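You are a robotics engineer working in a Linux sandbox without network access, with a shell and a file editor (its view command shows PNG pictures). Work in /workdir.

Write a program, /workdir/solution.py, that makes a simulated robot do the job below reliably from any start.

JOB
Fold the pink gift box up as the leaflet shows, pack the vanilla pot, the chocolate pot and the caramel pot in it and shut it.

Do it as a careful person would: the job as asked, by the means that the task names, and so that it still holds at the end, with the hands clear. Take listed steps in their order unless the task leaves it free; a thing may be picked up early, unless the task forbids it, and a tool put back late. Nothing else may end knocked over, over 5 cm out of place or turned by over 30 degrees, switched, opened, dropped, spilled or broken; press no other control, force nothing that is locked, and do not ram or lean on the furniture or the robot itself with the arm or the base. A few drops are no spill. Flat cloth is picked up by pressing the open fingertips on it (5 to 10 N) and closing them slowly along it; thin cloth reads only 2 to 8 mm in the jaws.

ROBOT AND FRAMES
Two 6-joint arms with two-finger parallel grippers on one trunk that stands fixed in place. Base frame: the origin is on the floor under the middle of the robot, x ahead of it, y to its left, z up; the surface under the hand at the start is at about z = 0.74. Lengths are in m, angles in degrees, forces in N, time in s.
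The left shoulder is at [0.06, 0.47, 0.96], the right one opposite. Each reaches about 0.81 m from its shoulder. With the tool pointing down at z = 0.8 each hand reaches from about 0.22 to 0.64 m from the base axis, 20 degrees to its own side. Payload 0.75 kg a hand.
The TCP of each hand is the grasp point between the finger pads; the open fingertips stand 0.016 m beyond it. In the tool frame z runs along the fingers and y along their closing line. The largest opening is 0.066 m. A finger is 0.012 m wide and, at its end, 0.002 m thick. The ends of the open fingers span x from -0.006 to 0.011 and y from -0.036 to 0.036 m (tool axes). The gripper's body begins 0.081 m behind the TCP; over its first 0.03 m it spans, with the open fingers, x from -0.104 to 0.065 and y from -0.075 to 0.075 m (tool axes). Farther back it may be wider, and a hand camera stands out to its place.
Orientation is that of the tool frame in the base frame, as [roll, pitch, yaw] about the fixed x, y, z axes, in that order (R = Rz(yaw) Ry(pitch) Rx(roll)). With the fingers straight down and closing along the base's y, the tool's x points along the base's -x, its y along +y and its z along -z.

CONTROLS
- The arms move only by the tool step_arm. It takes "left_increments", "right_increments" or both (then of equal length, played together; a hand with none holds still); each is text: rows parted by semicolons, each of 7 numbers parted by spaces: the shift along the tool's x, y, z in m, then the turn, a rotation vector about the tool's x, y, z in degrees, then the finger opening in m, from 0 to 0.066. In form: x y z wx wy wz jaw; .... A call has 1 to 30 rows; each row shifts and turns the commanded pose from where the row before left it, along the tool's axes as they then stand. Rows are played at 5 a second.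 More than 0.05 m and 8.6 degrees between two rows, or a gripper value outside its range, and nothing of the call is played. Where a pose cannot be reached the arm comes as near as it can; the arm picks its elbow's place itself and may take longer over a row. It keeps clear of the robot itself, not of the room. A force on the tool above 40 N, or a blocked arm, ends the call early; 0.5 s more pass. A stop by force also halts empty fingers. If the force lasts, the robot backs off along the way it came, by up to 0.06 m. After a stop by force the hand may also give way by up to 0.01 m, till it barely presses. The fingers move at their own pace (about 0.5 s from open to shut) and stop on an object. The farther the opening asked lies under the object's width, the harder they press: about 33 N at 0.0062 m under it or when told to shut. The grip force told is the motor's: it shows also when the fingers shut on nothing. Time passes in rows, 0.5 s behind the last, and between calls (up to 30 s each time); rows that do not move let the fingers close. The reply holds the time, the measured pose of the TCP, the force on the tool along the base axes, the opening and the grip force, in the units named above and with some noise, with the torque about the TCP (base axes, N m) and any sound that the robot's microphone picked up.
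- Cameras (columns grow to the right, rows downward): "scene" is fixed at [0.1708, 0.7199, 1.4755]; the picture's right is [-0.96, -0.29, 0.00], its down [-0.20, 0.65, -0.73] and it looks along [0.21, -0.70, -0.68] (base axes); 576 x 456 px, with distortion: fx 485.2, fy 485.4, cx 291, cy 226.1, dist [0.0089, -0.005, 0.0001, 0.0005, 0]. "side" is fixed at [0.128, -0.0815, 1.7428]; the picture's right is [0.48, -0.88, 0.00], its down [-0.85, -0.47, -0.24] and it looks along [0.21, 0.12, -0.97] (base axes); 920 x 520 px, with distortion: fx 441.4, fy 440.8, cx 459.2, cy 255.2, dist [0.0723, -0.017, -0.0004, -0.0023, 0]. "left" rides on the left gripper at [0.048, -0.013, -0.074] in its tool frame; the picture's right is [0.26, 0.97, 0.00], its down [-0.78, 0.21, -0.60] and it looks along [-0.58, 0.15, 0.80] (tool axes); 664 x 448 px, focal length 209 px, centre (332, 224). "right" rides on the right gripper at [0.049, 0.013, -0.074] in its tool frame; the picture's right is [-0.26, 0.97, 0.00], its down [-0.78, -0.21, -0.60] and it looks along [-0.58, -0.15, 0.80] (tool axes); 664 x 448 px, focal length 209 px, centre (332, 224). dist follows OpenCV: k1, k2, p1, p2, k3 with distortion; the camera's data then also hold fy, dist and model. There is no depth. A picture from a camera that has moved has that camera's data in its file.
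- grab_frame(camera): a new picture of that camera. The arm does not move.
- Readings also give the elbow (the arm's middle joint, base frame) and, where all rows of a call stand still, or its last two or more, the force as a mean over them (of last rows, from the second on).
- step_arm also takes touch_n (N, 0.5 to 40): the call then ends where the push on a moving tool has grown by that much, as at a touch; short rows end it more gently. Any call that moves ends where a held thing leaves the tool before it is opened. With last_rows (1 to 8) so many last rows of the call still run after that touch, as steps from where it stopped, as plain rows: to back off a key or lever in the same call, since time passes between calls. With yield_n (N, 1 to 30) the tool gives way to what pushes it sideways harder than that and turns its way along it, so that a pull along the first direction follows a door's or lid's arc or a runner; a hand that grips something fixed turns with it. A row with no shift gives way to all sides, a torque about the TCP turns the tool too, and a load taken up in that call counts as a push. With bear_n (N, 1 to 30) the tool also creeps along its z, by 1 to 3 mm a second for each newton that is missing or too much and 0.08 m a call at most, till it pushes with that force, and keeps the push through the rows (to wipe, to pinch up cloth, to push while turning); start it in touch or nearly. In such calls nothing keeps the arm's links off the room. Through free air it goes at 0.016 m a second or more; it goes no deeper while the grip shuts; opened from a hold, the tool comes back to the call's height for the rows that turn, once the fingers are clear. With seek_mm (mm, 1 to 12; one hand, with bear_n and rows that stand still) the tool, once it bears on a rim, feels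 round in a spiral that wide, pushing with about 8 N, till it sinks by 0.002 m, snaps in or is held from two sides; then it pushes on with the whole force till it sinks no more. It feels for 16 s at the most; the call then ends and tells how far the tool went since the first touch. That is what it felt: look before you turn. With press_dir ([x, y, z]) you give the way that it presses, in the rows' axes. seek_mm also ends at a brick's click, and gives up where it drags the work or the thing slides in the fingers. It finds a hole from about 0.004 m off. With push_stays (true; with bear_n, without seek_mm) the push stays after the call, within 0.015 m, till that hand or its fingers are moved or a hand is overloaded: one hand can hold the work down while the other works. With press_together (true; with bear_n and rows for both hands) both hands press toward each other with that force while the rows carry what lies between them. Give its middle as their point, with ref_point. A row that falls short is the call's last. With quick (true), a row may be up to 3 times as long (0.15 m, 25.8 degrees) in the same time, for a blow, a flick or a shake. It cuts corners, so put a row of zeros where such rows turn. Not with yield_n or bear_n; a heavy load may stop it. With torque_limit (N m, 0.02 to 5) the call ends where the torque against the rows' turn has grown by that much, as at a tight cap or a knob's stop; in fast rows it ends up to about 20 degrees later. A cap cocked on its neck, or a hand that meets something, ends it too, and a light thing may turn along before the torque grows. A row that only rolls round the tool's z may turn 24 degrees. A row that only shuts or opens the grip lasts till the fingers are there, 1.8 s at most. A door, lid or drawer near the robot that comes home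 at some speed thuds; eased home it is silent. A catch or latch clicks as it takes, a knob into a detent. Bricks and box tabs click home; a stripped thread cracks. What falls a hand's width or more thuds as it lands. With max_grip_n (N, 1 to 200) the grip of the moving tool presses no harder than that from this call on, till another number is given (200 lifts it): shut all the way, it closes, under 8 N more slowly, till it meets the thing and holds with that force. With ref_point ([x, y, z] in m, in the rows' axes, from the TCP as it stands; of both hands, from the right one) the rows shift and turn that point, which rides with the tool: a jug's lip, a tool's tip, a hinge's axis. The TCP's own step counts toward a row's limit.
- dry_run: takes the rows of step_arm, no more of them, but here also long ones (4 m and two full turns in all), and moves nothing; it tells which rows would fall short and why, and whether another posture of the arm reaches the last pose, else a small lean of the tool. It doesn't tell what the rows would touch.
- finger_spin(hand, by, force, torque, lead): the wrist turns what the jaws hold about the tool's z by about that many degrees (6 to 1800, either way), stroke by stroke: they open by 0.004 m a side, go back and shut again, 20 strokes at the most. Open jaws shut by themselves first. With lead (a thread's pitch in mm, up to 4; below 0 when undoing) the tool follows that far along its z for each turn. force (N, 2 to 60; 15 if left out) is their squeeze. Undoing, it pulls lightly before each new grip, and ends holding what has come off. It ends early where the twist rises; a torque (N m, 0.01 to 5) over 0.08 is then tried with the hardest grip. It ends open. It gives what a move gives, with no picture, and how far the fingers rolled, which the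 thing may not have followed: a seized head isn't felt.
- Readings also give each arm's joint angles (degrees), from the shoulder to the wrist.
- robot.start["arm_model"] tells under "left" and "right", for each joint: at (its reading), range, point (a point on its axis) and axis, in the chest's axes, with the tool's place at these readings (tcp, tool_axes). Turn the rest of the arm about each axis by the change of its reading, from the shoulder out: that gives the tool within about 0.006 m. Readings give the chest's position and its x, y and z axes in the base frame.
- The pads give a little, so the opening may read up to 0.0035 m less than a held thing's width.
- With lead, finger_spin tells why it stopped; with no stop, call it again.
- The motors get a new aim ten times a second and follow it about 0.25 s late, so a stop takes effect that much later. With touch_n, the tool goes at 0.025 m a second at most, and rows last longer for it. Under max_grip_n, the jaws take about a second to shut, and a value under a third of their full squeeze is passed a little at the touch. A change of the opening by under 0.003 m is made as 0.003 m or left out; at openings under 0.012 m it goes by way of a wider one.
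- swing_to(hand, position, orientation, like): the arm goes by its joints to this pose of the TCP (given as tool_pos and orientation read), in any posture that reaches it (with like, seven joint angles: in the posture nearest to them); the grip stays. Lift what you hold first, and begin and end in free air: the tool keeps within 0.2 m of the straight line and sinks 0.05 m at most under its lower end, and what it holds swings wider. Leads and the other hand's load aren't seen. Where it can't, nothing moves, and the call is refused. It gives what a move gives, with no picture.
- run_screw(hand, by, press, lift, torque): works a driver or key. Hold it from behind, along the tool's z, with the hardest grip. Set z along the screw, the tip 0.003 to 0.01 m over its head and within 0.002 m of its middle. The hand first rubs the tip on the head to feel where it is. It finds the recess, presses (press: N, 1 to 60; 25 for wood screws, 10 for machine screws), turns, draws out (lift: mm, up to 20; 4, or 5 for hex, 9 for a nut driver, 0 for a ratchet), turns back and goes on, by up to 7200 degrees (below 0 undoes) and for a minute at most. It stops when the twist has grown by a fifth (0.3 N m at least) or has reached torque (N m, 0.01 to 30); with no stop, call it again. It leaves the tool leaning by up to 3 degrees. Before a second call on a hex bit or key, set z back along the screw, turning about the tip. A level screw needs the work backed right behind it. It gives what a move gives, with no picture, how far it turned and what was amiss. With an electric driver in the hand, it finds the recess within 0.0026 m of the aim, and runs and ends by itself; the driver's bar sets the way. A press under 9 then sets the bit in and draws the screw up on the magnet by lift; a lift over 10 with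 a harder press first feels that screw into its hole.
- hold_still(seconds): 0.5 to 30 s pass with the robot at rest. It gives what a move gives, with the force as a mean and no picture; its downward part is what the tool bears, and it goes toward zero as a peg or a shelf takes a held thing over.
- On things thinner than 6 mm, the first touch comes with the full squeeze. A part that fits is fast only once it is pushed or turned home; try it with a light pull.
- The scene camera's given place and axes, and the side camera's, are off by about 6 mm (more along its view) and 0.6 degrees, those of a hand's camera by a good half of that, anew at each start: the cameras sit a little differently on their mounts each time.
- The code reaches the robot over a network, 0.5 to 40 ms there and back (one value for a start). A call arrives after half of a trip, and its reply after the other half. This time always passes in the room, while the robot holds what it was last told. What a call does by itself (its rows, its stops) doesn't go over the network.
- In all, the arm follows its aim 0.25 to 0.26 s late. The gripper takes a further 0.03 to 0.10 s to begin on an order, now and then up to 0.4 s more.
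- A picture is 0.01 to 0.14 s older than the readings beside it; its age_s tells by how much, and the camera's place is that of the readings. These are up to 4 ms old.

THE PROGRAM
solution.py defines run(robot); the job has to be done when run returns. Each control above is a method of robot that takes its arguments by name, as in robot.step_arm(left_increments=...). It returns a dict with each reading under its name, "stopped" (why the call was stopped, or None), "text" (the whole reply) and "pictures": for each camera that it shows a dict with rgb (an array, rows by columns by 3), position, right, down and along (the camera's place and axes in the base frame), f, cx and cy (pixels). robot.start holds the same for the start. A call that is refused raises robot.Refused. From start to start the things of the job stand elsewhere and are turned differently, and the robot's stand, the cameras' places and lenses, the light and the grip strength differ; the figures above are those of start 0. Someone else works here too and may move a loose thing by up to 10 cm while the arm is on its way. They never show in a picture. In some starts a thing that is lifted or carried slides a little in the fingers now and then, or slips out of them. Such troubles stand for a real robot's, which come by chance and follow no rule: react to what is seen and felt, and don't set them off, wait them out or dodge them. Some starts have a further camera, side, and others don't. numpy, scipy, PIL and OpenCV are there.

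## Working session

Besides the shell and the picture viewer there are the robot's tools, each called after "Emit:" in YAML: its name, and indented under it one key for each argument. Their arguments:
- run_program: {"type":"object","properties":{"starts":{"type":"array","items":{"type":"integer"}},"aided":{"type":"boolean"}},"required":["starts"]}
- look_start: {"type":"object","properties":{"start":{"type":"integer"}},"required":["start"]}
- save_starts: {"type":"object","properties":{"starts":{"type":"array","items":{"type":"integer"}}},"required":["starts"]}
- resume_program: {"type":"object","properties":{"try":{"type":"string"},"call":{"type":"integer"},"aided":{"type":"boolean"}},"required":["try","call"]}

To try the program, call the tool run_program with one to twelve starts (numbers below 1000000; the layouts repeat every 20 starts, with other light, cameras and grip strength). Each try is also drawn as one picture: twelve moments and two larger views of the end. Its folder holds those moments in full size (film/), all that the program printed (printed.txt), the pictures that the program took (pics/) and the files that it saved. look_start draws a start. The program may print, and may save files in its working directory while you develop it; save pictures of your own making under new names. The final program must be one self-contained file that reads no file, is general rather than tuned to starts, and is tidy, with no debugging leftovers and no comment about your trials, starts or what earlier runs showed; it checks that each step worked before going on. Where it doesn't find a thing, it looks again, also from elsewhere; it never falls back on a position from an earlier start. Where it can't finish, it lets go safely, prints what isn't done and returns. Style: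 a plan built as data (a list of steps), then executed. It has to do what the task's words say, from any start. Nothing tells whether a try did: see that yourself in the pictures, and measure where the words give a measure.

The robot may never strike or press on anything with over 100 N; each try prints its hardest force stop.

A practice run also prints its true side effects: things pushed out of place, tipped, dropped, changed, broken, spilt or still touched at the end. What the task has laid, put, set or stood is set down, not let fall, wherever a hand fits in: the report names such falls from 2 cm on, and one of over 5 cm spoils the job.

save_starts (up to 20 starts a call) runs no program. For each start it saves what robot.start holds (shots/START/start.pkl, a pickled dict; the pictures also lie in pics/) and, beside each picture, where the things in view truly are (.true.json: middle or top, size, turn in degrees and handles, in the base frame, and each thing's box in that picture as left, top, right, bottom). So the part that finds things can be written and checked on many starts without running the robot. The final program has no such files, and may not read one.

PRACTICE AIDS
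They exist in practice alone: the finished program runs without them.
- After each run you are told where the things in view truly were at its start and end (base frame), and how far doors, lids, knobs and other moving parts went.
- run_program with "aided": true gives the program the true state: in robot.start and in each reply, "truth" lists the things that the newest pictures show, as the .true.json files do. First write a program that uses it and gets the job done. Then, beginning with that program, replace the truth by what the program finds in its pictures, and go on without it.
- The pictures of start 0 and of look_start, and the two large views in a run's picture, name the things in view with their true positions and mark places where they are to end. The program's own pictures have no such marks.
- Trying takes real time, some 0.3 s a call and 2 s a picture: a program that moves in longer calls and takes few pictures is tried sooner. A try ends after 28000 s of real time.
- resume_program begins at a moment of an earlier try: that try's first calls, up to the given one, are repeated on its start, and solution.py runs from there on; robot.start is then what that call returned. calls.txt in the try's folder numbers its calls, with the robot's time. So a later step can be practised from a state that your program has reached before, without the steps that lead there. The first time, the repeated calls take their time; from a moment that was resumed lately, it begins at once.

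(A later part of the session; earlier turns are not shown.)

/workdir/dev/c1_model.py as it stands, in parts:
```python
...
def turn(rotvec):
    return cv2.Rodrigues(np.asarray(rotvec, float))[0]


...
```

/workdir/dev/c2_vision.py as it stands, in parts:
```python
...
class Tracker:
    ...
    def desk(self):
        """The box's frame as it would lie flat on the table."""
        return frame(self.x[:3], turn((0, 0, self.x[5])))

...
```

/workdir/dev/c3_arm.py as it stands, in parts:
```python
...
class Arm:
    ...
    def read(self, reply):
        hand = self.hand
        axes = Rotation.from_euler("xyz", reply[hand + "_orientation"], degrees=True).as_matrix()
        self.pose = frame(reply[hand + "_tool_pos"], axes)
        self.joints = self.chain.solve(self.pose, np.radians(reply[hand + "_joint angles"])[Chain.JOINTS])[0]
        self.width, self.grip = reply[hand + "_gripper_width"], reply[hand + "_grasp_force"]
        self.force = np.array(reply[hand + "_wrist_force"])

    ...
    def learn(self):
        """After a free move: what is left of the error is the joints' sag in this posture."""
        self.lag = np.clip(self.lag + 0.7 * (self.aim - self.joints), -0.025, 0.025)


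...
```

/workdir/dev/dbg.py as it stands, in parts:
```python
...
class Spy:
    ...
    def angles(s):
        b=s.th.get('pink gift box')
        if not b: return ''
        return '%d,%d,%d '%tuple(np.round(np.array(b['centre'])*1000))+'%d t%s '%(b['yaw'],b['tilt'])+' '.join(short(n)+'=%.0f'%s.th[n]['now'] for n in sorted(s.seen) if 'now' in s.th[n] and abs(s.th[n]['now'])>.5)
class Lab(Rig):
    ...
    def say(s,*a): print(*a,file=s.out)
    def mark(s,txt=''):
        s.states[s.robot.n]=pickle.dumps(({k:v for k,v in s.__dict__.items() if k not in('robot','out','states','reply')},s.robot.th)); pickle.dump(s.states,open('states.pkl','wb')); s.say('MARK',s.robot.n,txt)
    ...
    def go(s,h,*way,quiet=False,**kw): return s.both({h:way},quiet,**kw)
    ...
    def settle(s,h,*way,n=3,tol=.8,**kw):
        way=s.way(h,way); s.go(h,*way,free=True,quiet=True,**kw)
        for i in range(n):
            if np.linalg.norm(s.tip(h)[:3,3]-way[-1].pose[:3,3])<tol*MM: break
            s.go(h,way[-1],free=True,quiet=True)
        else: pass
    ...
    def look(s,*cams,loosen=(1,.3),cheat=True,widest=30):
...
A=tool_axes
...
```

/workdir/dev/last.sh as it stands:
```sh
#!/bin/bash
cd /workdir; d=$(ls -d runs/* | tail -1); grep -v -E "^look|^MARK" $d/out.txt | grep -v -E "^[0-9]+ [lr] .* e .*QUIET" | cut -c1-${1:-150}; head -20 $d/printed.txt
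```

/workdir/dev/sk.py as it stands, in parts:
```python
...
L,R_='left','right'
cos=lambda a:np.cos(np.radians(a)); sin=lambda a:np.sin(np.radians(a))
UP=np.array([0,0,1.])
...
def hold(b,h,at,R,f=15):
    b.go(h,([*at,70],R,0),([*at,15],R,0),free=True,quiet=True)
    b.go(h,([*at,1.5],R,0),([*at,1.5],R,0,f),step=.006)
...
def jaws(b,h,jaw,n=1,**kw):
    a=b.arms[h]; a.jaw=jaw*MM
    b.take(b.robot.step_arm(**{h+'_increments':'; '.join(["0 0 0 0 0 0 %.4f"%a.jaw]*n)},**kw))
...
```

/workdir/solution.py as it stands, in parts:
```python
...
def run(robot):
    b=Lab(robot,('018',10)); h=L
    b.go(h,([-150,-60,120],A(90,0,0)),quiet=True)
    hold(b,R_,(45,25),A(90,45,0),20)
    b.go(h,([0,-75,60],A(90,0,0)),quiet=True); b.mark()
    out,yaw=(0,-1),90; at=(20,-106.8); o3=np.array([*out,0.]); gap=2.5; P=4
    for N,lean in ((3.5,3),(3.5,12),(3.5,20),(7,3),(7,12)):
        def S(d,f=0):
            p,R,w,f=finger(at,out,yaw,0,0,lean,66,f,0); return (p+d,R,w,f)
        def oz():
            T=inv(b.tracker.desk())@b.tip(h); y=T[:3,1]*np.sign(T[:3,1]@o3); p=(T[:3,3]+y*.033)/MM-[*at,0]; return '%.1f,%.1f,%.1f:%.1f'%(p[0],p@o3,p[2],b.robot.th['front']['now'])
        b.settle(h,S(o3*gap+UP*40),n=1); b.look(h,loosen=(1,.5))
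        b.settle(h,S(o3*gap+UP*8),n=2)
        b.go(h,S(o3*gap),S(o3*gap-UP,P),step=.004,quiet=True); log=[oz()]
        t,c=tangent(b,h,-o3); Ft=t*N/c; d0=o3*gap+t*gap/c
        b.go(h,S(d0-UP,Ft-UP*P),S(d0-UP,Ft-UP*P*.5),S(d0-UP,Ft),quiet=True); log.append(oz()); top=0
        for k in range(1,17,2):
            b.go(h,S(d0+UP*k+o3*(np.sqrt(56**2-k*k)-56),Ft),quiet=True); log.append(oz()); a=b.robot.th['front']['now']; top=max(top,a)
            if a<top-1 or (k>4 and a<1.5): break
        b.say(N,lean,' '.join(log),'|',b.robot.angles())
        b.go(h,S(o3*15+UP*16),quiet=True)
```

Emit:
resume_program:
  try: "018_start6"
  call: 10
  aided: true

```text
start 6: the program ran to its end; ended at 87 s after 65 calls; force stops 0; side effects: gift box is still touched; picture: runs/027_start6/film.png
truly, at the start (base frame, m): pink gift box middle [0.35, 0.163, 0.741], turned -108.0 degrees; vanilla pot middle [0.341, -0.184, 0.771], turned -87.0 degrees; pink gift box inside top [0.354, 0.161, 0.742], turned -108.0 degrees; chocolate pot middle [0.428, -0.161, 0.771], turned -75.0 degrees; caramel pot middle [0.515, -0.138, 0.771], turned -63.0 degrees; pink gift box front wall middle [0.275, 0.187, 0.741], turned to 0.0 degrees (shut 90.0, open 0.0); pink gift box back wall middle [0.425, 0.138, 0.741], turned to -0.0 degrees (shut 90.0, open 0.0); pink gift box right outer wall middle [0.308, 0.035, 0.741], turned to -0.0 degrees (shut 90.0, open 0.0); pink gift box right front ear middle [0.237, 0.068, 0.741], turned to -0.0 degrees (shut 90.0, open 0.0); pink gift box right back ear middle [0.384, 0.019, 0.741], turned to 0.0 degrees (shut 90.0, open 0.0); pink gift box right wall top middle [0.299, 0.007, 0.741], turned to -0.0 degrees (shut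 90.0, open 0.0); pot board middle [0.428, -0.161, 0.745], turned -75.0 degrees; pink gift box right inner wall middle [0.289, -0.022, 0.741], turned to -0.0 degrees (shut 90.0, open 0.0); pink gift box lid middle [0.499, 0.113, 0.741], turned to -0.0 degrees (shut 90.0, open 0.0); pink gift box left outer wall middle [0.392, 0.29, 0.741], turned to -0.0 degrees (shut 90.0, open 0.0); pink gift box right lid wing middle [0.463, 0.001, 0.741], turned to 0.0 degrees (shut 90.0, open 0.0)
truly, at the end (base frame, m): pink gift box middle [0.35, 0.155, 0.741], turned -92.0 degrees; vanilla pot middle [0.341, -0.184, 0.771], turned -87.0 degrees; pink gift box inside top [0.354, 0.155, 0.742], turned -92.0 degrees; chocolate pot middle [0.428, -0.161, 0.771], turned -75.0 degrees; caramel pot middle [0.515, -0.138, 0.771], turned -63.0 degrees; pink gift box front wall middle [0.272, 0.159, 0.741], turned to 0.3 degrees (shut 90.0, open 0.0); pink gift box back wall middle [0.43, 0.152, 0.741], turned to 0.0 degrees (shut 90.0, open 0.0); pink gift box right outer wall middle [0.345, 0.022, 0.741], turned to 0.1 degrees (shut 90.0, open 0.0); pink gift box right back ear middle [0.422, 0.027, 0.741], turned to 0.1 degrees (shut 90.0, open 0.0); pink gift box right wall top middle [0.343, -0.009, 0.741], turned to -0.2 degrees (shut 90.0, open 0.0); pink gift box right front ear middle [0.268, 0.033, 0.741], turned to 0.0 degrees (shut 90.0, open 0.0); pink gift box right inner wall middle [0.342, -0.038, 0.741], turned to 0.2 degrees (shut 90.0, open 0.0); pink gift box lid middle [0.507, 0.149, 0.741], turned to -0.0 degrees (shut 90.0, open 0.0); pink gift box right lid wing middle [0.503, 0.031, 0.741], turned to 0.0 degrees (shut 90.0, open 0.0); pink gift box left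 front ear middle [0.279, 0.284, 0.741], turned to 0.0 degrees (shut 90.0, open 0.0); pink gift box left back ear middle [0.433, 0.278, 0.741], turned to 0.0 degrees (shut 90.0, open 0.0)
truly, parts that move: pink gift box front wall turns from 90 (shut) to 0 (open) degrees: 0 at the start, 0 to 6.1 on the way, 0.3 at the end; pink gift box back wall turns from 90 (shut) to 0 (open) degrees: -0 at the start, -0 to 0.1 on the way, 0 at the end; pink gift box right outer wall turns from 90 (shut) to 0 (open) degrees: -0 at the start, -0.1 to 0.1 on the way, 0.1 at the end; pink gift box right front ear turns from 90 (shut) to 0 (open) degrees: -0 at the start, -0 to -0 on the way, 0 at the end; pink gift box right back ear turns from 90 (shut) to 0 (open) degrees: 0 at the start, 0 to 0.1 on the way, 0.1 at the end; pink gift box right wall top turns from 90 (shut) to 0 (open) degrees: -0 at the start, -0.2 to -0 on the way, -0.2 at the end; pink gift box right inner wall turns from 90 (shut) to 0 (open) degrees: -0 at the start, -0 to 0.3 on the way, 0.2 at the end; pink gift box lid turns from 90 (shut) to 0 (open) degrees: -0 at the start, -0 to -0 on the way, -0 at the end
```

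```bash
/workdir/dev/last.sh 260
```

```text
13 r 45,25,1 e -0.9,0.2,2.1 F 1,-3,28 j0.0/22 | 350,155,741 -92 t0 
3.5 3 -0.6,2.4,-1.9:0.1 -3.4,-2.5,-1.2:0.9 -3.3,-2.5,-1.0:1.0 -3.5,-2.5,-0.0:2.0 -3.5,-2.2,2.1:4.2 -3.7,-2.6,4.1:6.1 -6.8,-11.5,7.9:0.3 | 350,155,741 -92 t0 
3.5 12 -0.1,2.7,7.5:0.3 -1.6,-12.9,16.6:0.3 -1.4,-13.5,18.9:0.3 -0.8,-13.7,21.8:0.3 -1.2,-13.9,23.1:0.3 | 350,155,741 -92 t0 
MISS 0.019357096626954236
MISS 0.019357096487018784
MISS 0.03790277353321908
MISS 0.0379027735346713
MISS 0.037902773528146784
MISS 0.04364986223511892
MISS 0.04244263198718299
MISS 0.041123576979757645
MISS 0.03977746309370503
MISS 0.038398664922328817
3.5 20 -1.4,-0.7,22.8:0.3 -4.9,-14.0,27.4:0.3 -3.0,-15.0,31.0:0.3 -4.4,-14.3,32.4:0.3 -3.6,-14.5,33.8:0.3 | 350,155,741 -92 t0 
MISS 0.04085982312498107
7 3 6.0,-1.1,25.0:0.3 -3.3,-23.0,26.9:0.3 -2.6,-23.4,29.9:0.3 -3.3,-23.6,32.9:0.3 -4.3,-24.0,34.0:0.3 | 350,155,741 -92 t0 
7 12 6.3,-2.2,25.7:0.3 -3.9,-22.1,27.3:0.3 -3.6,-22.4,28.8:0.3 -3.8,-22.8,30.5:0.3 -4.1,-22.6,32.8:0.3 | 350,155,741 -92 t0 
```

```bash
cd /workdir && python - <<'EOF'
s=open('solution.py').read()
s=s.replace("b=Lab(robot,('018',10)); h=L","b=Lab(robot,('027',14)); h=L")
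s=s.replace("""    b.go(h,([-150,-60,120],A(90,0,0)),quiet=True)
    hold(b,R_,(45,25),A(90,45,0),20)
    b.go(h,([0,-75,60],A(90,0,0)),quiet=True); b.mark()
""","")
s=s.replace("((3.5,3),(3.5,12),(3.5,20),(7,3),(7,12))","((5,2.5),(7,2.5),(10,2.5))").replace("at=(20,-106.8)","at=(26,-106.8)").replace("range(1,17,2)","range(1,24,2)").replace("b.go(h,S(o3*15+UP*16),quiet=True)","b.go(h,S(o3*10+UP*25),quiet=True)")
open('solution.py','w').write(s)
s=open('dev/c3_arm.py').read()
s=s.replace("        self.lag = np.clip(self.lag + 0.7 * (self.aim - self.joints), -0.025, 0.025)","        if np.abs(self.aim - self.joints).max() < np.radians(1.5):\n            self.lag = np.clip(self.lag + 0.7 * (self.aim - self.joints), -0.015, 0.015)")
open('dev/c3_arm.py','w').write(s)
EOF
grep MARK runs/027_start6/out.txt
```

```text
MARK 14 
```

Emit:
resume_program:
  try: "027_start6"
  call: 14
  aided: true

```text
start 6: the program ran to its end; ended at 58 s after 36 calls; force stops 1, the hardest at 40 N; side effects: gift box is still touched; picture: runs/028_start6/film.png
truly, at the start (base frame, m): pink gift box middle [0.35, 0.163, 0.741], turned -108.0 degrees; vanilla pot middle [0.341, -0.184, 0.771], turned -87.0 degrees; pink gift box inside top [0.354, 0.161, 0.742], turned -108.0 degrees; chocolate pot middle [0.428, -0.161, 0.771], turned -75.0 degrees; caramel pot middle [0.515, -0.138, 0.771], turned -63.0 degrees; pink gift box front wall middle [0.275, 0.187, 0.741], turned to 0.0 degrees (shut 90.0, open 0.0); pink gift box back wall middle [0.425, 0.138, 0.741], turned to -0.0 degrees (shut 90.0, open 0.0); pink gift box right outer wall middle [0.308, 0.035, 0.741], turned to -0.0 degrees (shut 90.0, open 0.0); pink gift box right front ear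 middle [0.237, 0.068, 0.741], turned to -0.0 degrees (shut 90.0, open 0.0); pink gift box right back ear middle [0.384, 0.019, 0.741], turned to 0.0 degrees (shut 90.0, open 0.0); pink gift box right wall top middle [0.299, 0.007, 0.741], turned to -0.0 degrees (shut 90.0, open 0.0); pot board middle [0.428, -0.161, 0.745], turned -75.0 degrees; pink gift box right inner wall middle [0.289, -0.022, 0.741], turned to -0.0 degrees (shut 90.0, open 0.0); pink gift box lid middle [0.499, 0.113, 0.741], turned to -0.0 degrees (shut 90.0, open 0.0); pink gift box left outer wall middle [0.392, 0.29, 0.741], turned to -0.0 degrees (shut 90.0, open 0.0); pink gift box right lid wing middle [0.463, 0.001, 0.741], turned to 0.0 degrees (shut 90.0, open 0.0)
truly, at the end (base frame, m): pink gift box middle [0.389, 0.159, 0.741], turned -97.0 degrees; vanilla pot middle [0.341, -0.184, 0.771], turned -87.0 degrees; pink gift box inside top [0.393, 0.158, 0.742], turned -97.0 degrees; chocolate pot middle [0.428, -0.161, 0.771], turned -75.0 degrees; caramel pot middle [0.515, -0.138, 0.771], turned -63.0 degrees; pink gift box front wall middle [0.311, 0.168, 0.741], turned to 1.0 degrees (shut 90.0, open 0.0); pink gift box right outer wall middle [0.374, 0.026, 0.741], turned to 0.0 degrees (shut 90.0, open 0.0); pink gift box right front ear middle [0.298, 0.043, 0.741], turned to 0.0 degrees (shut 90.0, open 0.0); pink gift box right wall top middle [0.37, -0.004, 0.741], turned to -0.1 degrees (shut 90.0, open 0.0); pink gift box back wall middle [0.468, 0.15, 0.741], turned to -0.0 degrees (shut 90.0, open 0.0); pink gift box right back ear middle [0.452, 0.025, 0.741], turned to 0.1 degrees (shut 90.0, open 0.0); pink gift box right inner wall middle [0.367, -0.034, 0.741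], turned to 0.1 degrees (shut 90.0, open 0.0); pink gift box left front ear middle [0.327, 0.292, 0.741], turned to 0.1 degrees (shut 90.0, open 0.0); pink gift box right lid wing middle [0.533, 0.023, 0.741], turned to 0.0 degrees (shut 90.0, open 0.0); pink gift box lid middle [0.545, 0.141, 0.741], turned to 0.0 degrees (shut 90.0, open 0.0); pink gift box left outer wall middle [0.405, 0.292, 0.741], turned to 0.1 degrees (shut 90.0, open 0.0)
truly, parts that move: pink gift box front wall turns from 90 (shut) to 0 (open) degrees: 0 at the start, 0 to 9.1 on the way, 1 at the end; pink gift box back wall turns from 90 (shut) to 0 (open) degrees: -0 at the start, -0 to 0.4 on the way, -0 at the end; pink gift box right outer wall turns from 90 (shut) to 0 (open) degrees: -0 at the start, -0 to 0.4 on the way, 0 at the end; pink gift box right front ear turns from 90 (shut) to 0 (open) degrees: -0 at the start, -0 to -0 on the way, 0 at the end; pink gift box right back ear turns from 90 (shut) to 0 (open) degrees: 0 at the start, 0 to 0.1 on the way, 0.1 at the end; pink gift box right wall top turns from 90 (shut) to 0 (open) degrees: -0 at the start, -0.2 to -0 on the way, -0.1 at the end; pink gift box right inner wall turns from 90 (shut) to 0 (open) degrees: -0 at the start, -0 to 0.2 on the way, 0.1 at the end; pink gift box lid turns from 90 (shut) to 0 (open) degrees: -0 at the start, -0.5 to -0 on the way, 0 at the end
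```

```bash
/workdir/dev/last.sh 360
```

```text
5 2.5 0.2,2.2,-2.0:0.1 -2.5,-2.1,-1.7:0.2 -2.7,-2.2,-0.7:1.2 -2.8,-2.4,1.0:2.7 -2.7,-2.6,3.2:5.3 -3.0,-2.3,4.5:6.7 -2.9,-3.0,7.1:9.1 -8.9,-15.3,10.6:-0.0 | 351,155,741 -93 t0 
STOP stopped in row 4 (right hand): the force on the tool passed its limit at 40 N (the readings are from after the
7 2.5 -0.7,2.3,-2.3:0.0 -4.4,-2.8,-2.2:0.1 -12.8,-15.5,0.2:-0.0 -12.5,-16.1,2.6:-0.0 -13.4,-15.3,4.1:-0.0 | 364,157,741 -93 t0 
10 2.5 -1.8,3.1,-2.4:-0.0 -20.2,-24.3,-1.8:0.2 -20.6,-24.6,-0.4:1.0 -20.0,-25.5,2.4:1.0 -20.2,-26.4,5.0:1.0 | 389,159,741 -97 t0 F=1
```

```bash
cd /workdir/runs; for r in 014 015; do echo "== $r"; grep -v -E "^look|^MARK" ${r}_start0/out.txt | cut -c1-110 | tail -32 | awk 'NR%2==0'; done
```

```text
== 014
60 r 80,25,2 e -0.4,0.6,1.9 F 3,-2,20 j0.0/25 | 373,144,741 -92 t0 F=32
63 l -70,-64,15 e 0.2,-0.4,-0.5 F 1,2,3 j66.0/0 | 374,144,741 -92 t0 F=33
65 l -70,-36,38 e 1.6,-4.7,-0.7 F -4,-7,1 j66.0/0 | 374,144,741 -92 t0 F=62
67 l -70,-64,15 e -1.0,0.2,0.1 F 2,2,3 j66.0/0 | 375,144,741 -92 t0 F=33
69 l -70,-17,42 e 1.2,-5.1,-0.9 F -4,-7,1 j66.0/0 | 375,145,741 -92 t0 F=81
rest 375,145,741 -92 t0 F=39
held 375,145,741 -92 t0 F=82
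rest 375,145,741 -92 t0 F=47
77 l -70,-59,22 e -0.6,-0.2,-0.2 F -0,-0,2 j66.0/0 | 375,145,741 -92 t0 F=50
79 l -70,8,32 e 2.9,-3.4,0.3 F -4,-7,4 j66.0/0 | 375,145,741 -92 t0 F=118
rest 375,145,741 -92 t0 F=60
83 l -70,-41,36 e -1.6,-0.4,0.2 F 5,5,-3 j66.0/0 | 375,145,741 -93 t0 F=71 lfe=-1 rfe=-1
85 l -70,22,9 e 1.9,-2.4,8.1 F -6,-10,20 j66.0/0 | 375,145,741 -93 t0 F=153 lfe=-29 rfe=-29
rest 375,145,741 -93 t0 F=81 lfe=-24 rfe=-24
== 015
118.7 119.8 -> 69.9 69.9
120.5 122.8 -> 72.5 72.5
119.7 123.2 -> 72.8 72.8
72.8
72.7
```

```bash
cd /workdir/dev && cat >> sk.py <<'EOF'
def stroke2(b,h,at,out,yaw,roll,grip=6,press=14,Wo=66,gap=2.5,a0=-1.3,lean2=0):
    """at: point of the free edge"""
    out=np.array([*out,0.]); heel=np.array([*at,1.5])+out*(gap-Wo-2)
    def S(W,a,lift=0,jaw=None,f=0,slip=0):
        y=out*cos(a)+UP*sin(a); Q=turn(np.cross(out,UP)*np.radians(a))
        return (heel+out*slip+y*(2+W/2)+lift*UP,Q@A(yaw,lean2*abs(out[1]),lean2*abs(out[0])),W if jaw is None else jaw,f)
    def C(t):
        T=inv(b.tracker.desk())@b.tip(h); y=T[:3,1]*np.sign(T[:3,1]@out); a=b.arms[h]; p=[(T[:3,3]+s*y*a.width/2)/MM-[*at,0] for s in (-1,1)]
        b.say(b.robot.n,t,'in %.1f,%.1f out %.1f,%.1f'%(p[0]@out,p[0][2],p[1]@out,p[1][2]),'F %.0f,%.0f,%.0f'%tuple(b.tracker.desk()[:3,:3].T@a.force),'j%.1f/%.0f'%(a.width/MM,a.grip),'|',b.robot.angles())
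    b.settle(h,S(Wo,a0,45,jaw=66),n=1); b.look(h,loosen=(3,1.5))
    b.settle(h,S(Wo,a0,8),n=2)
    b.go(h,S(Wo,a0,0),S(Wo,a0,-1.5,f=press),step=.004,quiet=True); C('press')
    jaws(b,h,Wo-22,n=4,max_grip_n=grip); C('pinch')
    W=b.arms[h].width/MM; sl=(Wo-W)/2
    if W>Wo-12:
        b.go(h,*[S(W,a,-1.5,jaw=Wo-22,f=press,slip=sl) for a in np.linspace(a0,roll,int(roll/2.5)+1)[1:]],quiet=True); C('roll')
    else: roll=a0
    b.go(h,S(W,roll,0,jaw=66,slip=sl),S(W,roll,4,jaw=66,slip=sl),S(W,roll,15,jaw=66,slip=sl+5),S(Wo,0,60,jaw=66),quiet=True,max_grip_n=200); C('off')
EOF
cat > ../solution.py <<'EOF'
import sys; sys.path.insert(0,'/workdir/dev')
from sk import *
def run(robot):
    b=Lab(robot,('018',10))
    b.go(R_,([330,0,200],A(0,15,0)),quiet=True)
    stroke2(b,L,(-221,25),(-1,0),0,45)
    stroke2(b,L,(-151,73),(-1,0),0,27,Wo=60)
    stroke2(b,L,(221,25),(1,0),0,45)
    stroke2(b,L,(30,-106.8),(0,-1),90,35,grip=12,press=20); b.mark()
EOF
```

```text
(no output)
```

Emit:
resume_program:
  try: "018_start6"
  call: 10
  aided: true

```text
start 6: the program ran to its end; ended at 93 s after 40 calls; force stops 1, the hardest at 40 N; side effects: gift box is still touched; picture: runs/029_start6/film.png
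truly, at the start (base frame, m): pink gift box middle [0.35, 0.163, 0.741], turned -108.0 degrees; vanilla pot middle [0.341, -0.184, 0.771], turned -87.0 degrees; pink gift box inside top [0.354, 0.161, 0.742], turned -108.0 degrees; chocolate pot middle [0.428, -0.161, 0.771], turned -75.0 degrees; caramel pot middle [0.515, -0.138, 0.771], turned -63.0 degrees; pink gift box front wall middle [0.275, 0.187, 0.741], turned to 0.0 degrees (shut 90.0, open 0.0); pink gift box back wall middle [0.425, 0.138, 0.741], turned to -0.0 degrees (shut 90.0, open 0.0); pink gift box right outer wall middle [0.308, 0.035, 0.741], turned to -0.0 degrees (shut 90.0, open 0.0); pink gift box right front ear middle [0.237, 0.068, 0.741], turned to -0.0 degrees (shut 90.0, open 0.0); pink gift box right back ear middle [0.384, 0.019, 0.741], turned to 0.0 degrees (shut 90.0, open 0.0); pink gift box right wall top middle [0.299, 0.007, 0.741], turned to -0.0 degrees (shut 90.0, open 0.0); pot board middle [0.428, -0.161, 0.745], turned -75.0 degrees; pink gift box right inner wall middle [0.289, -0.022, 0.741], turned to -0.0 degrees (shut 90.0, open 0.0); pink gift box lid middle [0.499, 0.113, 0.741], turned to -0.0 degrees (shut 90.0, open 0.0); pink gift box left outer wall middle [0.392, 0.29, 0.741], turned to -0.0 degrees (shut 90.0, open 0.0); pink gift box right lid wing middle [0.463, 0.001, 0.741], turned to 0.0 degrees (shut 90.0, open 0.0)
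truly, at the end (base frame, m): pink gift box middle [0.356, 0.164, 0.741], turned -93.0 degrees; vanilla pot middle [0.341, -0.184, 0.771], turned -87.0 degrees; pink gift box inside top [0.36, 0.163, 0.742], turned -93.0 degrees; chocolate pot middle [0.428, -0.161, 0.771], turned -75.0 degrees; caramel pot middle [0.515, -0.138, 0.771], turned -63.0 degrees; pink gift box front wall middle [0.278, 0.168, 0.747], turned to 13.4 degrees (shut 90.0, open 0.0); pink gift box right front ear middle [0.272, 0.043, 0.747], turned to 0.0 degrees (shut 90.0, open 0.0); pink gift box right outer wall middle [0.348, 0.03, 0.741], turned to 0.8 degrees (shut 90.0, open 0.0); pink gift box back wall middle [0.435, 0.159, 0.741], turned to -0.0 degrees (shut 90.0, open 0.0); pink gift box left front ear middle [0.287, 0.293, 0.747], turned to 0.0 degrees (shut 90.0, open 0.0); pink gift box right wall top middle [0.347, 0.0, 0.742], turned to -0.0 degrees (shut 90.0, open 0.0); pink gift box left outer wall middle [0.363, 0.297, 0.741], turned to 0.2 degrees (shut 90.0, open 0.0); pink gift box right back ear middle [0.426, 0.034, 0.741], turned to 0.0 degrees (shut 90.0, open 0.0); pink gift box right inner wall middle [0.345, -0.03, 0.742], turned to 0.4 degrees (shut 90.0, open 0.0); pink gift box left wall top middle [0.365, 0.328, 0.741], turned to 0.9 degrees (shut 90.0, open 0.0); pink gift box left back ear middle [0.44, 0.285, 0.742], turned to 3.6 degrees (shut 90.0, open 0.0)
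truly, parts that move: pink gift box front wall turns from 90 (shut) to 0 (open) degrees: 0 at the start, 0 to 37.8 on the way, 13.4 at the end; pink gift box back wall turns from 90 (shut) to 0 (open) degrees: -0 at the start, -0 to 0.1 on the way, -0 at the end; pink gift box right outer wall turns from 90 (shut) to 0 (open) degrees: -0 at the start, -0.1 to 0.8 on the way, 0.8 at the end; pink gift box right front ear turns from 90 (shut) to 0 (open) degrees: -0 at the start, -0 to -0 on the way, 0 at the end; pink gift box right back ear turns from 90 (shut) to 0 (open) degrees: 0 at the start, 0 to 0.1 on the way, 0 at the end; pink gift box right wall top turns from 90 (shut) to 0 (open) degrees: -0 at the start, -0.3 to -0 on the way, -0 at the end; pink gift box right inner wall turns from 90 (shut) to 0 (open) degrees: -0 at the start, -0 to 0.6 on the way, 0.4 at the end; pink gift box lid turns from 90 (shut) to 0 (open) degrees: -0 at the start, -0 to 0.1 on the way, 0.1 at the end
```

```bash
/workdir/dev/last.sh
```

```text
18 press in -63.1,-1.4 out 2.9,-2.8 F -0,-1,13 j66.0/0 | 349,155,741 -92 t0 lt=1
19 pinch in -62.7,-1.5 out -0.1,-2.8 F 0,-1,15 j62.6/8 | 349,155,741 -92 t0 lt=1
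20 roll in -57.7,3.1 out -26.6,33.5 F -4,-3,2 j43.5/0 | 350,156,741 -93 t0 
21 off in -62.6,62.5 out 3.4,63.0 F 2,6,-2 j66.0/0 | 351,153,741 -93 t0 lt=1
28 press in -56.4,-1.3 out 3.8,-2.4 F 1,-1,16 j60.2/0 | 351,153,741 -93 t0 lt=1
29 pinch in -56.1,-1.5 out 0.3,-2.6 F 0,-0,18 j56.4/6 | 351,154,741 -93 t0 lt=1
30 roll in -49.3,-0.5 out -15.7,16.6 F -2,-5,5 j37.7/0 | 352,159,741 -93 t0 lbe=4 lt=1
31 off in -57.4,63.0 out 8.6,63.3 F 4,8,-2 j66.0/0 | 355,153,741 -93 t0 lbe=4 lt=1
MISS 0.01663561835055166
MISS 0.016635618723783233
MISS 0.016635618807979688
MISS 0.024775191332724596
38 press in -67.3,0.6 out -1.7,-1.0 F 9,6,14 j65.6/0 | 356,154,741 -93 t0 
39 pinch in -58.5,0.3 out -7.9,-0.9 F 8,4,13 j50.7/6 | 356,160,741 -93 t0 ri=1
MISS 0.044273295489237696
40 off in -63.4,57.1 out 2.6,56.7 F 14,8,-4 j66.0/0 | 356,165,741 -93 t0 
47 press in -62.6,-0.2 out 3.4,-1.8 F -2,-3,24 j66.0/0 | 356,165,741 -93 t0 lbe=4 lt=1
48 pinch in -60.3,-0.3 out 0.9,-1.8 F -4,-3,27 j61.2/12 | 354,165,741 -93 t0 lbe=4 lt=1
49 roll in -55.0,0.9 out -10.2,32.3 F -8,-8,23 j54.7/8 | 354,164,741 -93 t0 F=38 lbe=4 lt=1
STOP stopped in row 2 (left hand): the force on the tool passed its limit at 40 N (the readings are from after the 
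50 off in -55.9,1.0 out -3.4,38.7 F -3,-2,7 j64.6/0 | 356,164,741 -93 t0 F=13 lbe=4 lt=1 ro=1
```

```bash
cd /workdir; ls; ls dev runs; wc -l dev/*.py; cat dev/c1_model.py
```

```text
dev
pics
runs
shots
solution.py
start0
dev:
__pycache__
an1.py
an2.py
an3.py
an4.py
box0.py
c1_model.py
c2_vision.py
c3_arm.py
cam.py
dbg.py
fing.py
flat.png
kin.py
last.sh
lib0.py
lib1.py
m_scene.png
mont.py
show.py
sk.py
t.png
t2.png
test1.py

runs:
002_start0
003_start0
004_start0
004_start5
005_start0
006_start0
007_start0
008_start0
009_start0
010_start0
011_start0
012_start0
013_start0
014_start0
015_start0
016_start0
017_start0
017_start6
018_start6
019_start6
020_start6
021_start6
022_start6
023_start6
024_start6
025_start6
026_start6
027_start6
028_start6
029_start6
   25 dev/an1.py
   21 dev/an2.py
   36 dev/an3.py
   26 dev/an4.py
   46 dev/box0.py
  198 dev/c1_model.py
  289 dev/c2_vision.py
  154 dev/c3_arm.py
   24 dev/cam.py
  100 dev/dbg.py
   50 dev/fing.py
   30 dev/kin.py
   31 dev/lib0.py
   72 dev/lib1.py
    9 dev/mont.py
   16 dev/show.py
  124 dev/sk.py
   16 dev/test1.py
 1267 total
import cv2
import numpy as np
from scipy.spatial.transform import Rotation

MM = 0.001
HANDS = ("left", "right")
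TABLE_Z = 0.74
inv = np.linalg.inv


# ---------------------------------------------------------------- geometry

def unit(v):
    v = np.asarray(v, float)
    return v / (np.linalg.norm(v, axis=-1, keepdims=True) + 1e-12)


def turn(rotvec):
    return cv2.Rodrigues(np.asarray(rotvec, float))[0]


def turn_of(matrix):
    return Rotation.from_matrix(matrix[:3, :3]).as_rotvec()


def frame(position=(0, 0, 0), axes=np.eye(3)):
    pose = np.eye(4)
    pose[:3, :3], pose[:3, 3] = axes, position
    return pose


def hinge(point, axis, angle):
    axes = turn(axis * angle)
    return frame(point - axes @ point, axes)


def apply(pose, points):
    return np.asarray(points) @ pose[:3, :3].T + pose[:3, 3]


def twists_of(pose):
    """Six rows (spin, velocity): shifts along the pose's axes, then turns about them."""
    axes = pose[:3, :3].T
    return np.block([[np.zeros((3, 3)), axes], [axes, np.cross(pose[:3, 3], axes)]])


def nudge(six):
    return frame(six[:3], turn(six[3:]))


def corners(x, y, z):
    return np.array([(a, b, c) for a in x for b in y for c in z], float)


# ---------------------------------------------------------------- the box
# Box frame: u to the right, v to the back, w up, from the table under the floor's middle.

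CARD = 1.5 * MM


class Panel:
    def __init__(self, name, parent, outline, mirror=(1, 1)):
        """The outline (mm, on the flat blank) begins with the crease to the parent."""
        self.name, self.parent = name, parent
        flat = np.array(outline, float) * mirror * MM
        self.outline = np.c_[flat, np.full(len(flat), CARD / 2)]
        self.middle = self.outline.mean(0)
        along = unit(np.roll(self.outline, -1, 0) - self.outline)
        outward = np.cross(along, (0, 0, 1))
        self.outward = outward * np.sign(((self.outline - self.middle) * outward).sum(1))[:, None]
        self.pivot, self.axis = self.outline[0], np.cross(-self.outward[0], (0, 0, 1))


def make_panels():
    wall = [(-103.5, 51), (103.5, 51), (103.5, 106.8), (-103.5, 106.8)]
    ear = [(103.5, 53.8), (103.5, 105), (126, 104.7), (151, 90.3), (151, 56.5), (148.5, 54)]
    wing = [(97.5, 202), (97.5, 108), (110, 112), (124, 121.5), (136.5, 136), (146.8, 153), (146.8, 185)]
    tuck = [(94.2, 206), (94.2, 238), (91.5, 247), (85, 254), (76, 257)]
    panels = [
        Panel("floor", None, [(-105.8, -51), (105.8, -51), (105.8, 51), (-105.8, 51)]),
        Panel("front", "floor", wall, (1, -1)),
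        Panel("back", "floor", wall),
        Panel("lid", "back", [(-97.5, 106.8), (97.5, 106.8), (97.5, 206), (-97.5, 206)]),
        Panel("tuck", "lid", [(-94.2, 206)] + tuck + [(-u, v) for u, v in tuck[:0:-1]]),
    ]
    for side, s in zip(HANDS, (-1, 1)):
        panels += [
            Panel(side + " front ear", "front", ear, (s, -1)),
            Panel(side + " back ear", "back", ear, (s, 1)),
            Panel(side + " outer", "floor", [(105.8, -51.5), (105.8, 51.5), (161.7, 51.5), (161.7, -51.5)], (s, 1)),
            Panel(side + " top", side + " outer", [(161.7, -49), (161.7, 49), (166.7, 49), (166.7, -49)], (s, 1)),
            Panel(side + " inner", side + " top", [(166.7, -49), (166.7, 49), (221, 46), (221, -46)], (s, 1)),
            Panel(side + " wing", "lid", wing, (s, 1)),
        ]
    return panels


PANELS = make_panels()
INDEX = {p.name: i for i, p in enumerate(PANELS)}


def make_carries():
    """carries[i, j]: folding panel i takes panel j along."""
    carries = np.eye(len(PANELS), dtype=bool)
    for j, panel in enumerate(PANELS[1:], 1):
        carries[:, j] |= carries[:, INDEX[panel.parent]]
    return carries


CARRIES = make_carries()


def panel_poses(base, angles):
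    poses = [base]
    for panel, angle in zip(PANELS[1:], angles):
        poses.append(poses[INDEX[panel.parent]] @ hinge(panel.pivot, panel.axis, angle))
    return np.array(poses)


def make_rims(spacing=4 * MM):
    """Points along all panel borders: place, outward way, panel, and the panel joined there (or -1)."""
    rims = []
    for i, panel in enumerate(PANELS):
        for k, (a, b) in enumerate(zip(panel.outline, np.roll(panel.outline, -1, 0))):
            count = int(np.linalg.norm(b - a) / spacing)
            for share in (np.arange(count) + 0.5) / max(count, 1):
                point = a + share * (b - a)
                probe = point + panel.outward[k] * 0.5 * MM
                joined = [j for j, other in enumerate(PANELS)
                          if j != i and (((probe - other.outline) * other.outward).sum(1) < 0).all()]
                thumb_notch = panel.name == "front" and k == 2 and abs(point[0]) < 11 * MM
                tab = panel.name.endswith("inner") and k == 2 and abs(point[1]) < 10 * MM
                if not (thumb_notch or tab):
                    rims.append((point, panel.outward[k], i, joined[0] if joined else -1))
    return [np.array(column) for column in zip(*rims)]


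RIM_POINT, RIM_OUT, RIM_PANEL, RIM_JOINED = make_rims()


def ray_hits(poses, eye, points):
    """For each panel and point: where the ray from the eye meets the panel (1 at the point), else inf."""
    hits = np.full((len(PANELS), len(points)), np.inf)
    for i, (panel, pose) in enumerate(zip(PANELS, poses)):
        back = inv(pose)
        start = apply(back, eye)
        way = apply(back, points) - start
        reach = (CARD / 2 - start[2]) / (way[:, 2] + 1e-12)
        met = start + reach[:, None] * way
        inside = (met @ panel.outward.T <= (panel.outline * panel.outward).sum(1)).all(1) & (reach > 0)
        hits[i, inside] = reach[inside]
    return hits


# ---------------------------------------------------------------- the robot

TIP = frame(np.array([3.3, 0, 17.5]) * MM)
FINGER = np.array([(8.3, 0, 17.5), (-1.6, 0, 17.5), (8.3, 2.5, 17.5), (-1.6, 2.5, 17.5), (20, 26.5, -38),
                   (-22, 26.5, -38), (-27, 7, -50), (-27, 27, -50), (25, 7.5, -54), (25, 27, -54)]) * MM
CARRIAGE = corners((-20, 20), (7.5, 28), (-54, -71)) * MM
BODY = [corners((-30, 28), (-75, 75), (-81, -105)) * MM, corners((-104, -55), (-22, 22), (-85, -140)) * MM,
        corners((-60, 30), (-28, 28), (-100, -190)) * MM, corners((30, 65), (-26, 26), (-66, -98)) * MM]
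FINGER_EDGES = np.array([[(-2.8, 0.5, 14.2), (-23.8, 6.4, -42.4)], [(6.3, 0.2, 17.5), (0.4, 0.2, 17.5)],
                         [(8.4, 4.2, 15.0), (14.5, 16.8, -14.9)]]) * MM


class Chain:
    """The six moving joints of one arm."""
    JOINTS = [0, 1, 3, 4, 5, 6]

    def __init__(self, model, chest):
        self.rest = np.radians(model["at"])[self.JOINTS]
        self.limits = np.radians(model["range"])[self.JOINTS]
        self.points = apply(chest, np.array(model["point"])[self.JOINTS])
        self.axes = unit(np.array(model["axis"])[self.JOINTS]) @ chest[:3, :3].T
        self.tool = chest @ frame(model["tcp"], Rotation.from_matrix(np.transpose(model["tool_axes"])).as_matrix())

    def forward(self, joints):
        """Tool pose, and a point and the axis of each joint."""
        pose, points, axes = np.eye(4), [], []
        for point, axis, angle in zip(self.points, self.axes, joints - self.rest):
            points.append(apply(pose, point))
            axes.append(pose[:3, :3] @ axis)
            pose = pose @ hinge(point, axis, angle)
        return pose @ self.tool, np.array(points), np.array(axes)

    def solve(self, goal, joints):
        """Joint angles near the given ones for a tool pose, and by how much they miss it (m)."""
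        joints = np.array(joints, float)
        for _ in range(50):
            pose, points, axes = self.forward(joints)
            miss = np.r_[goal[:3, 3] - pose[:3, 3], 0.2 * turn_of(goal[:3, :3] @ pose[:3, :3].T)]
            if np.linalg.norm(miss) < 2e-5:
                break
            jacobian = np.vstack([np.cross(axes, pose[:3, 3] - points).T, 0.2 * axes.T])
            step = jacobian.T @ np.linalg.solve(jacobian @ jacobian.T + 2e-5 * np.eye(6), miss)
            joints = np.clip(joints + step * min(1, 0.25 / np.abs(step).max()), *self.limits.T)
        return joints, np.linalg.norm(miss)
```

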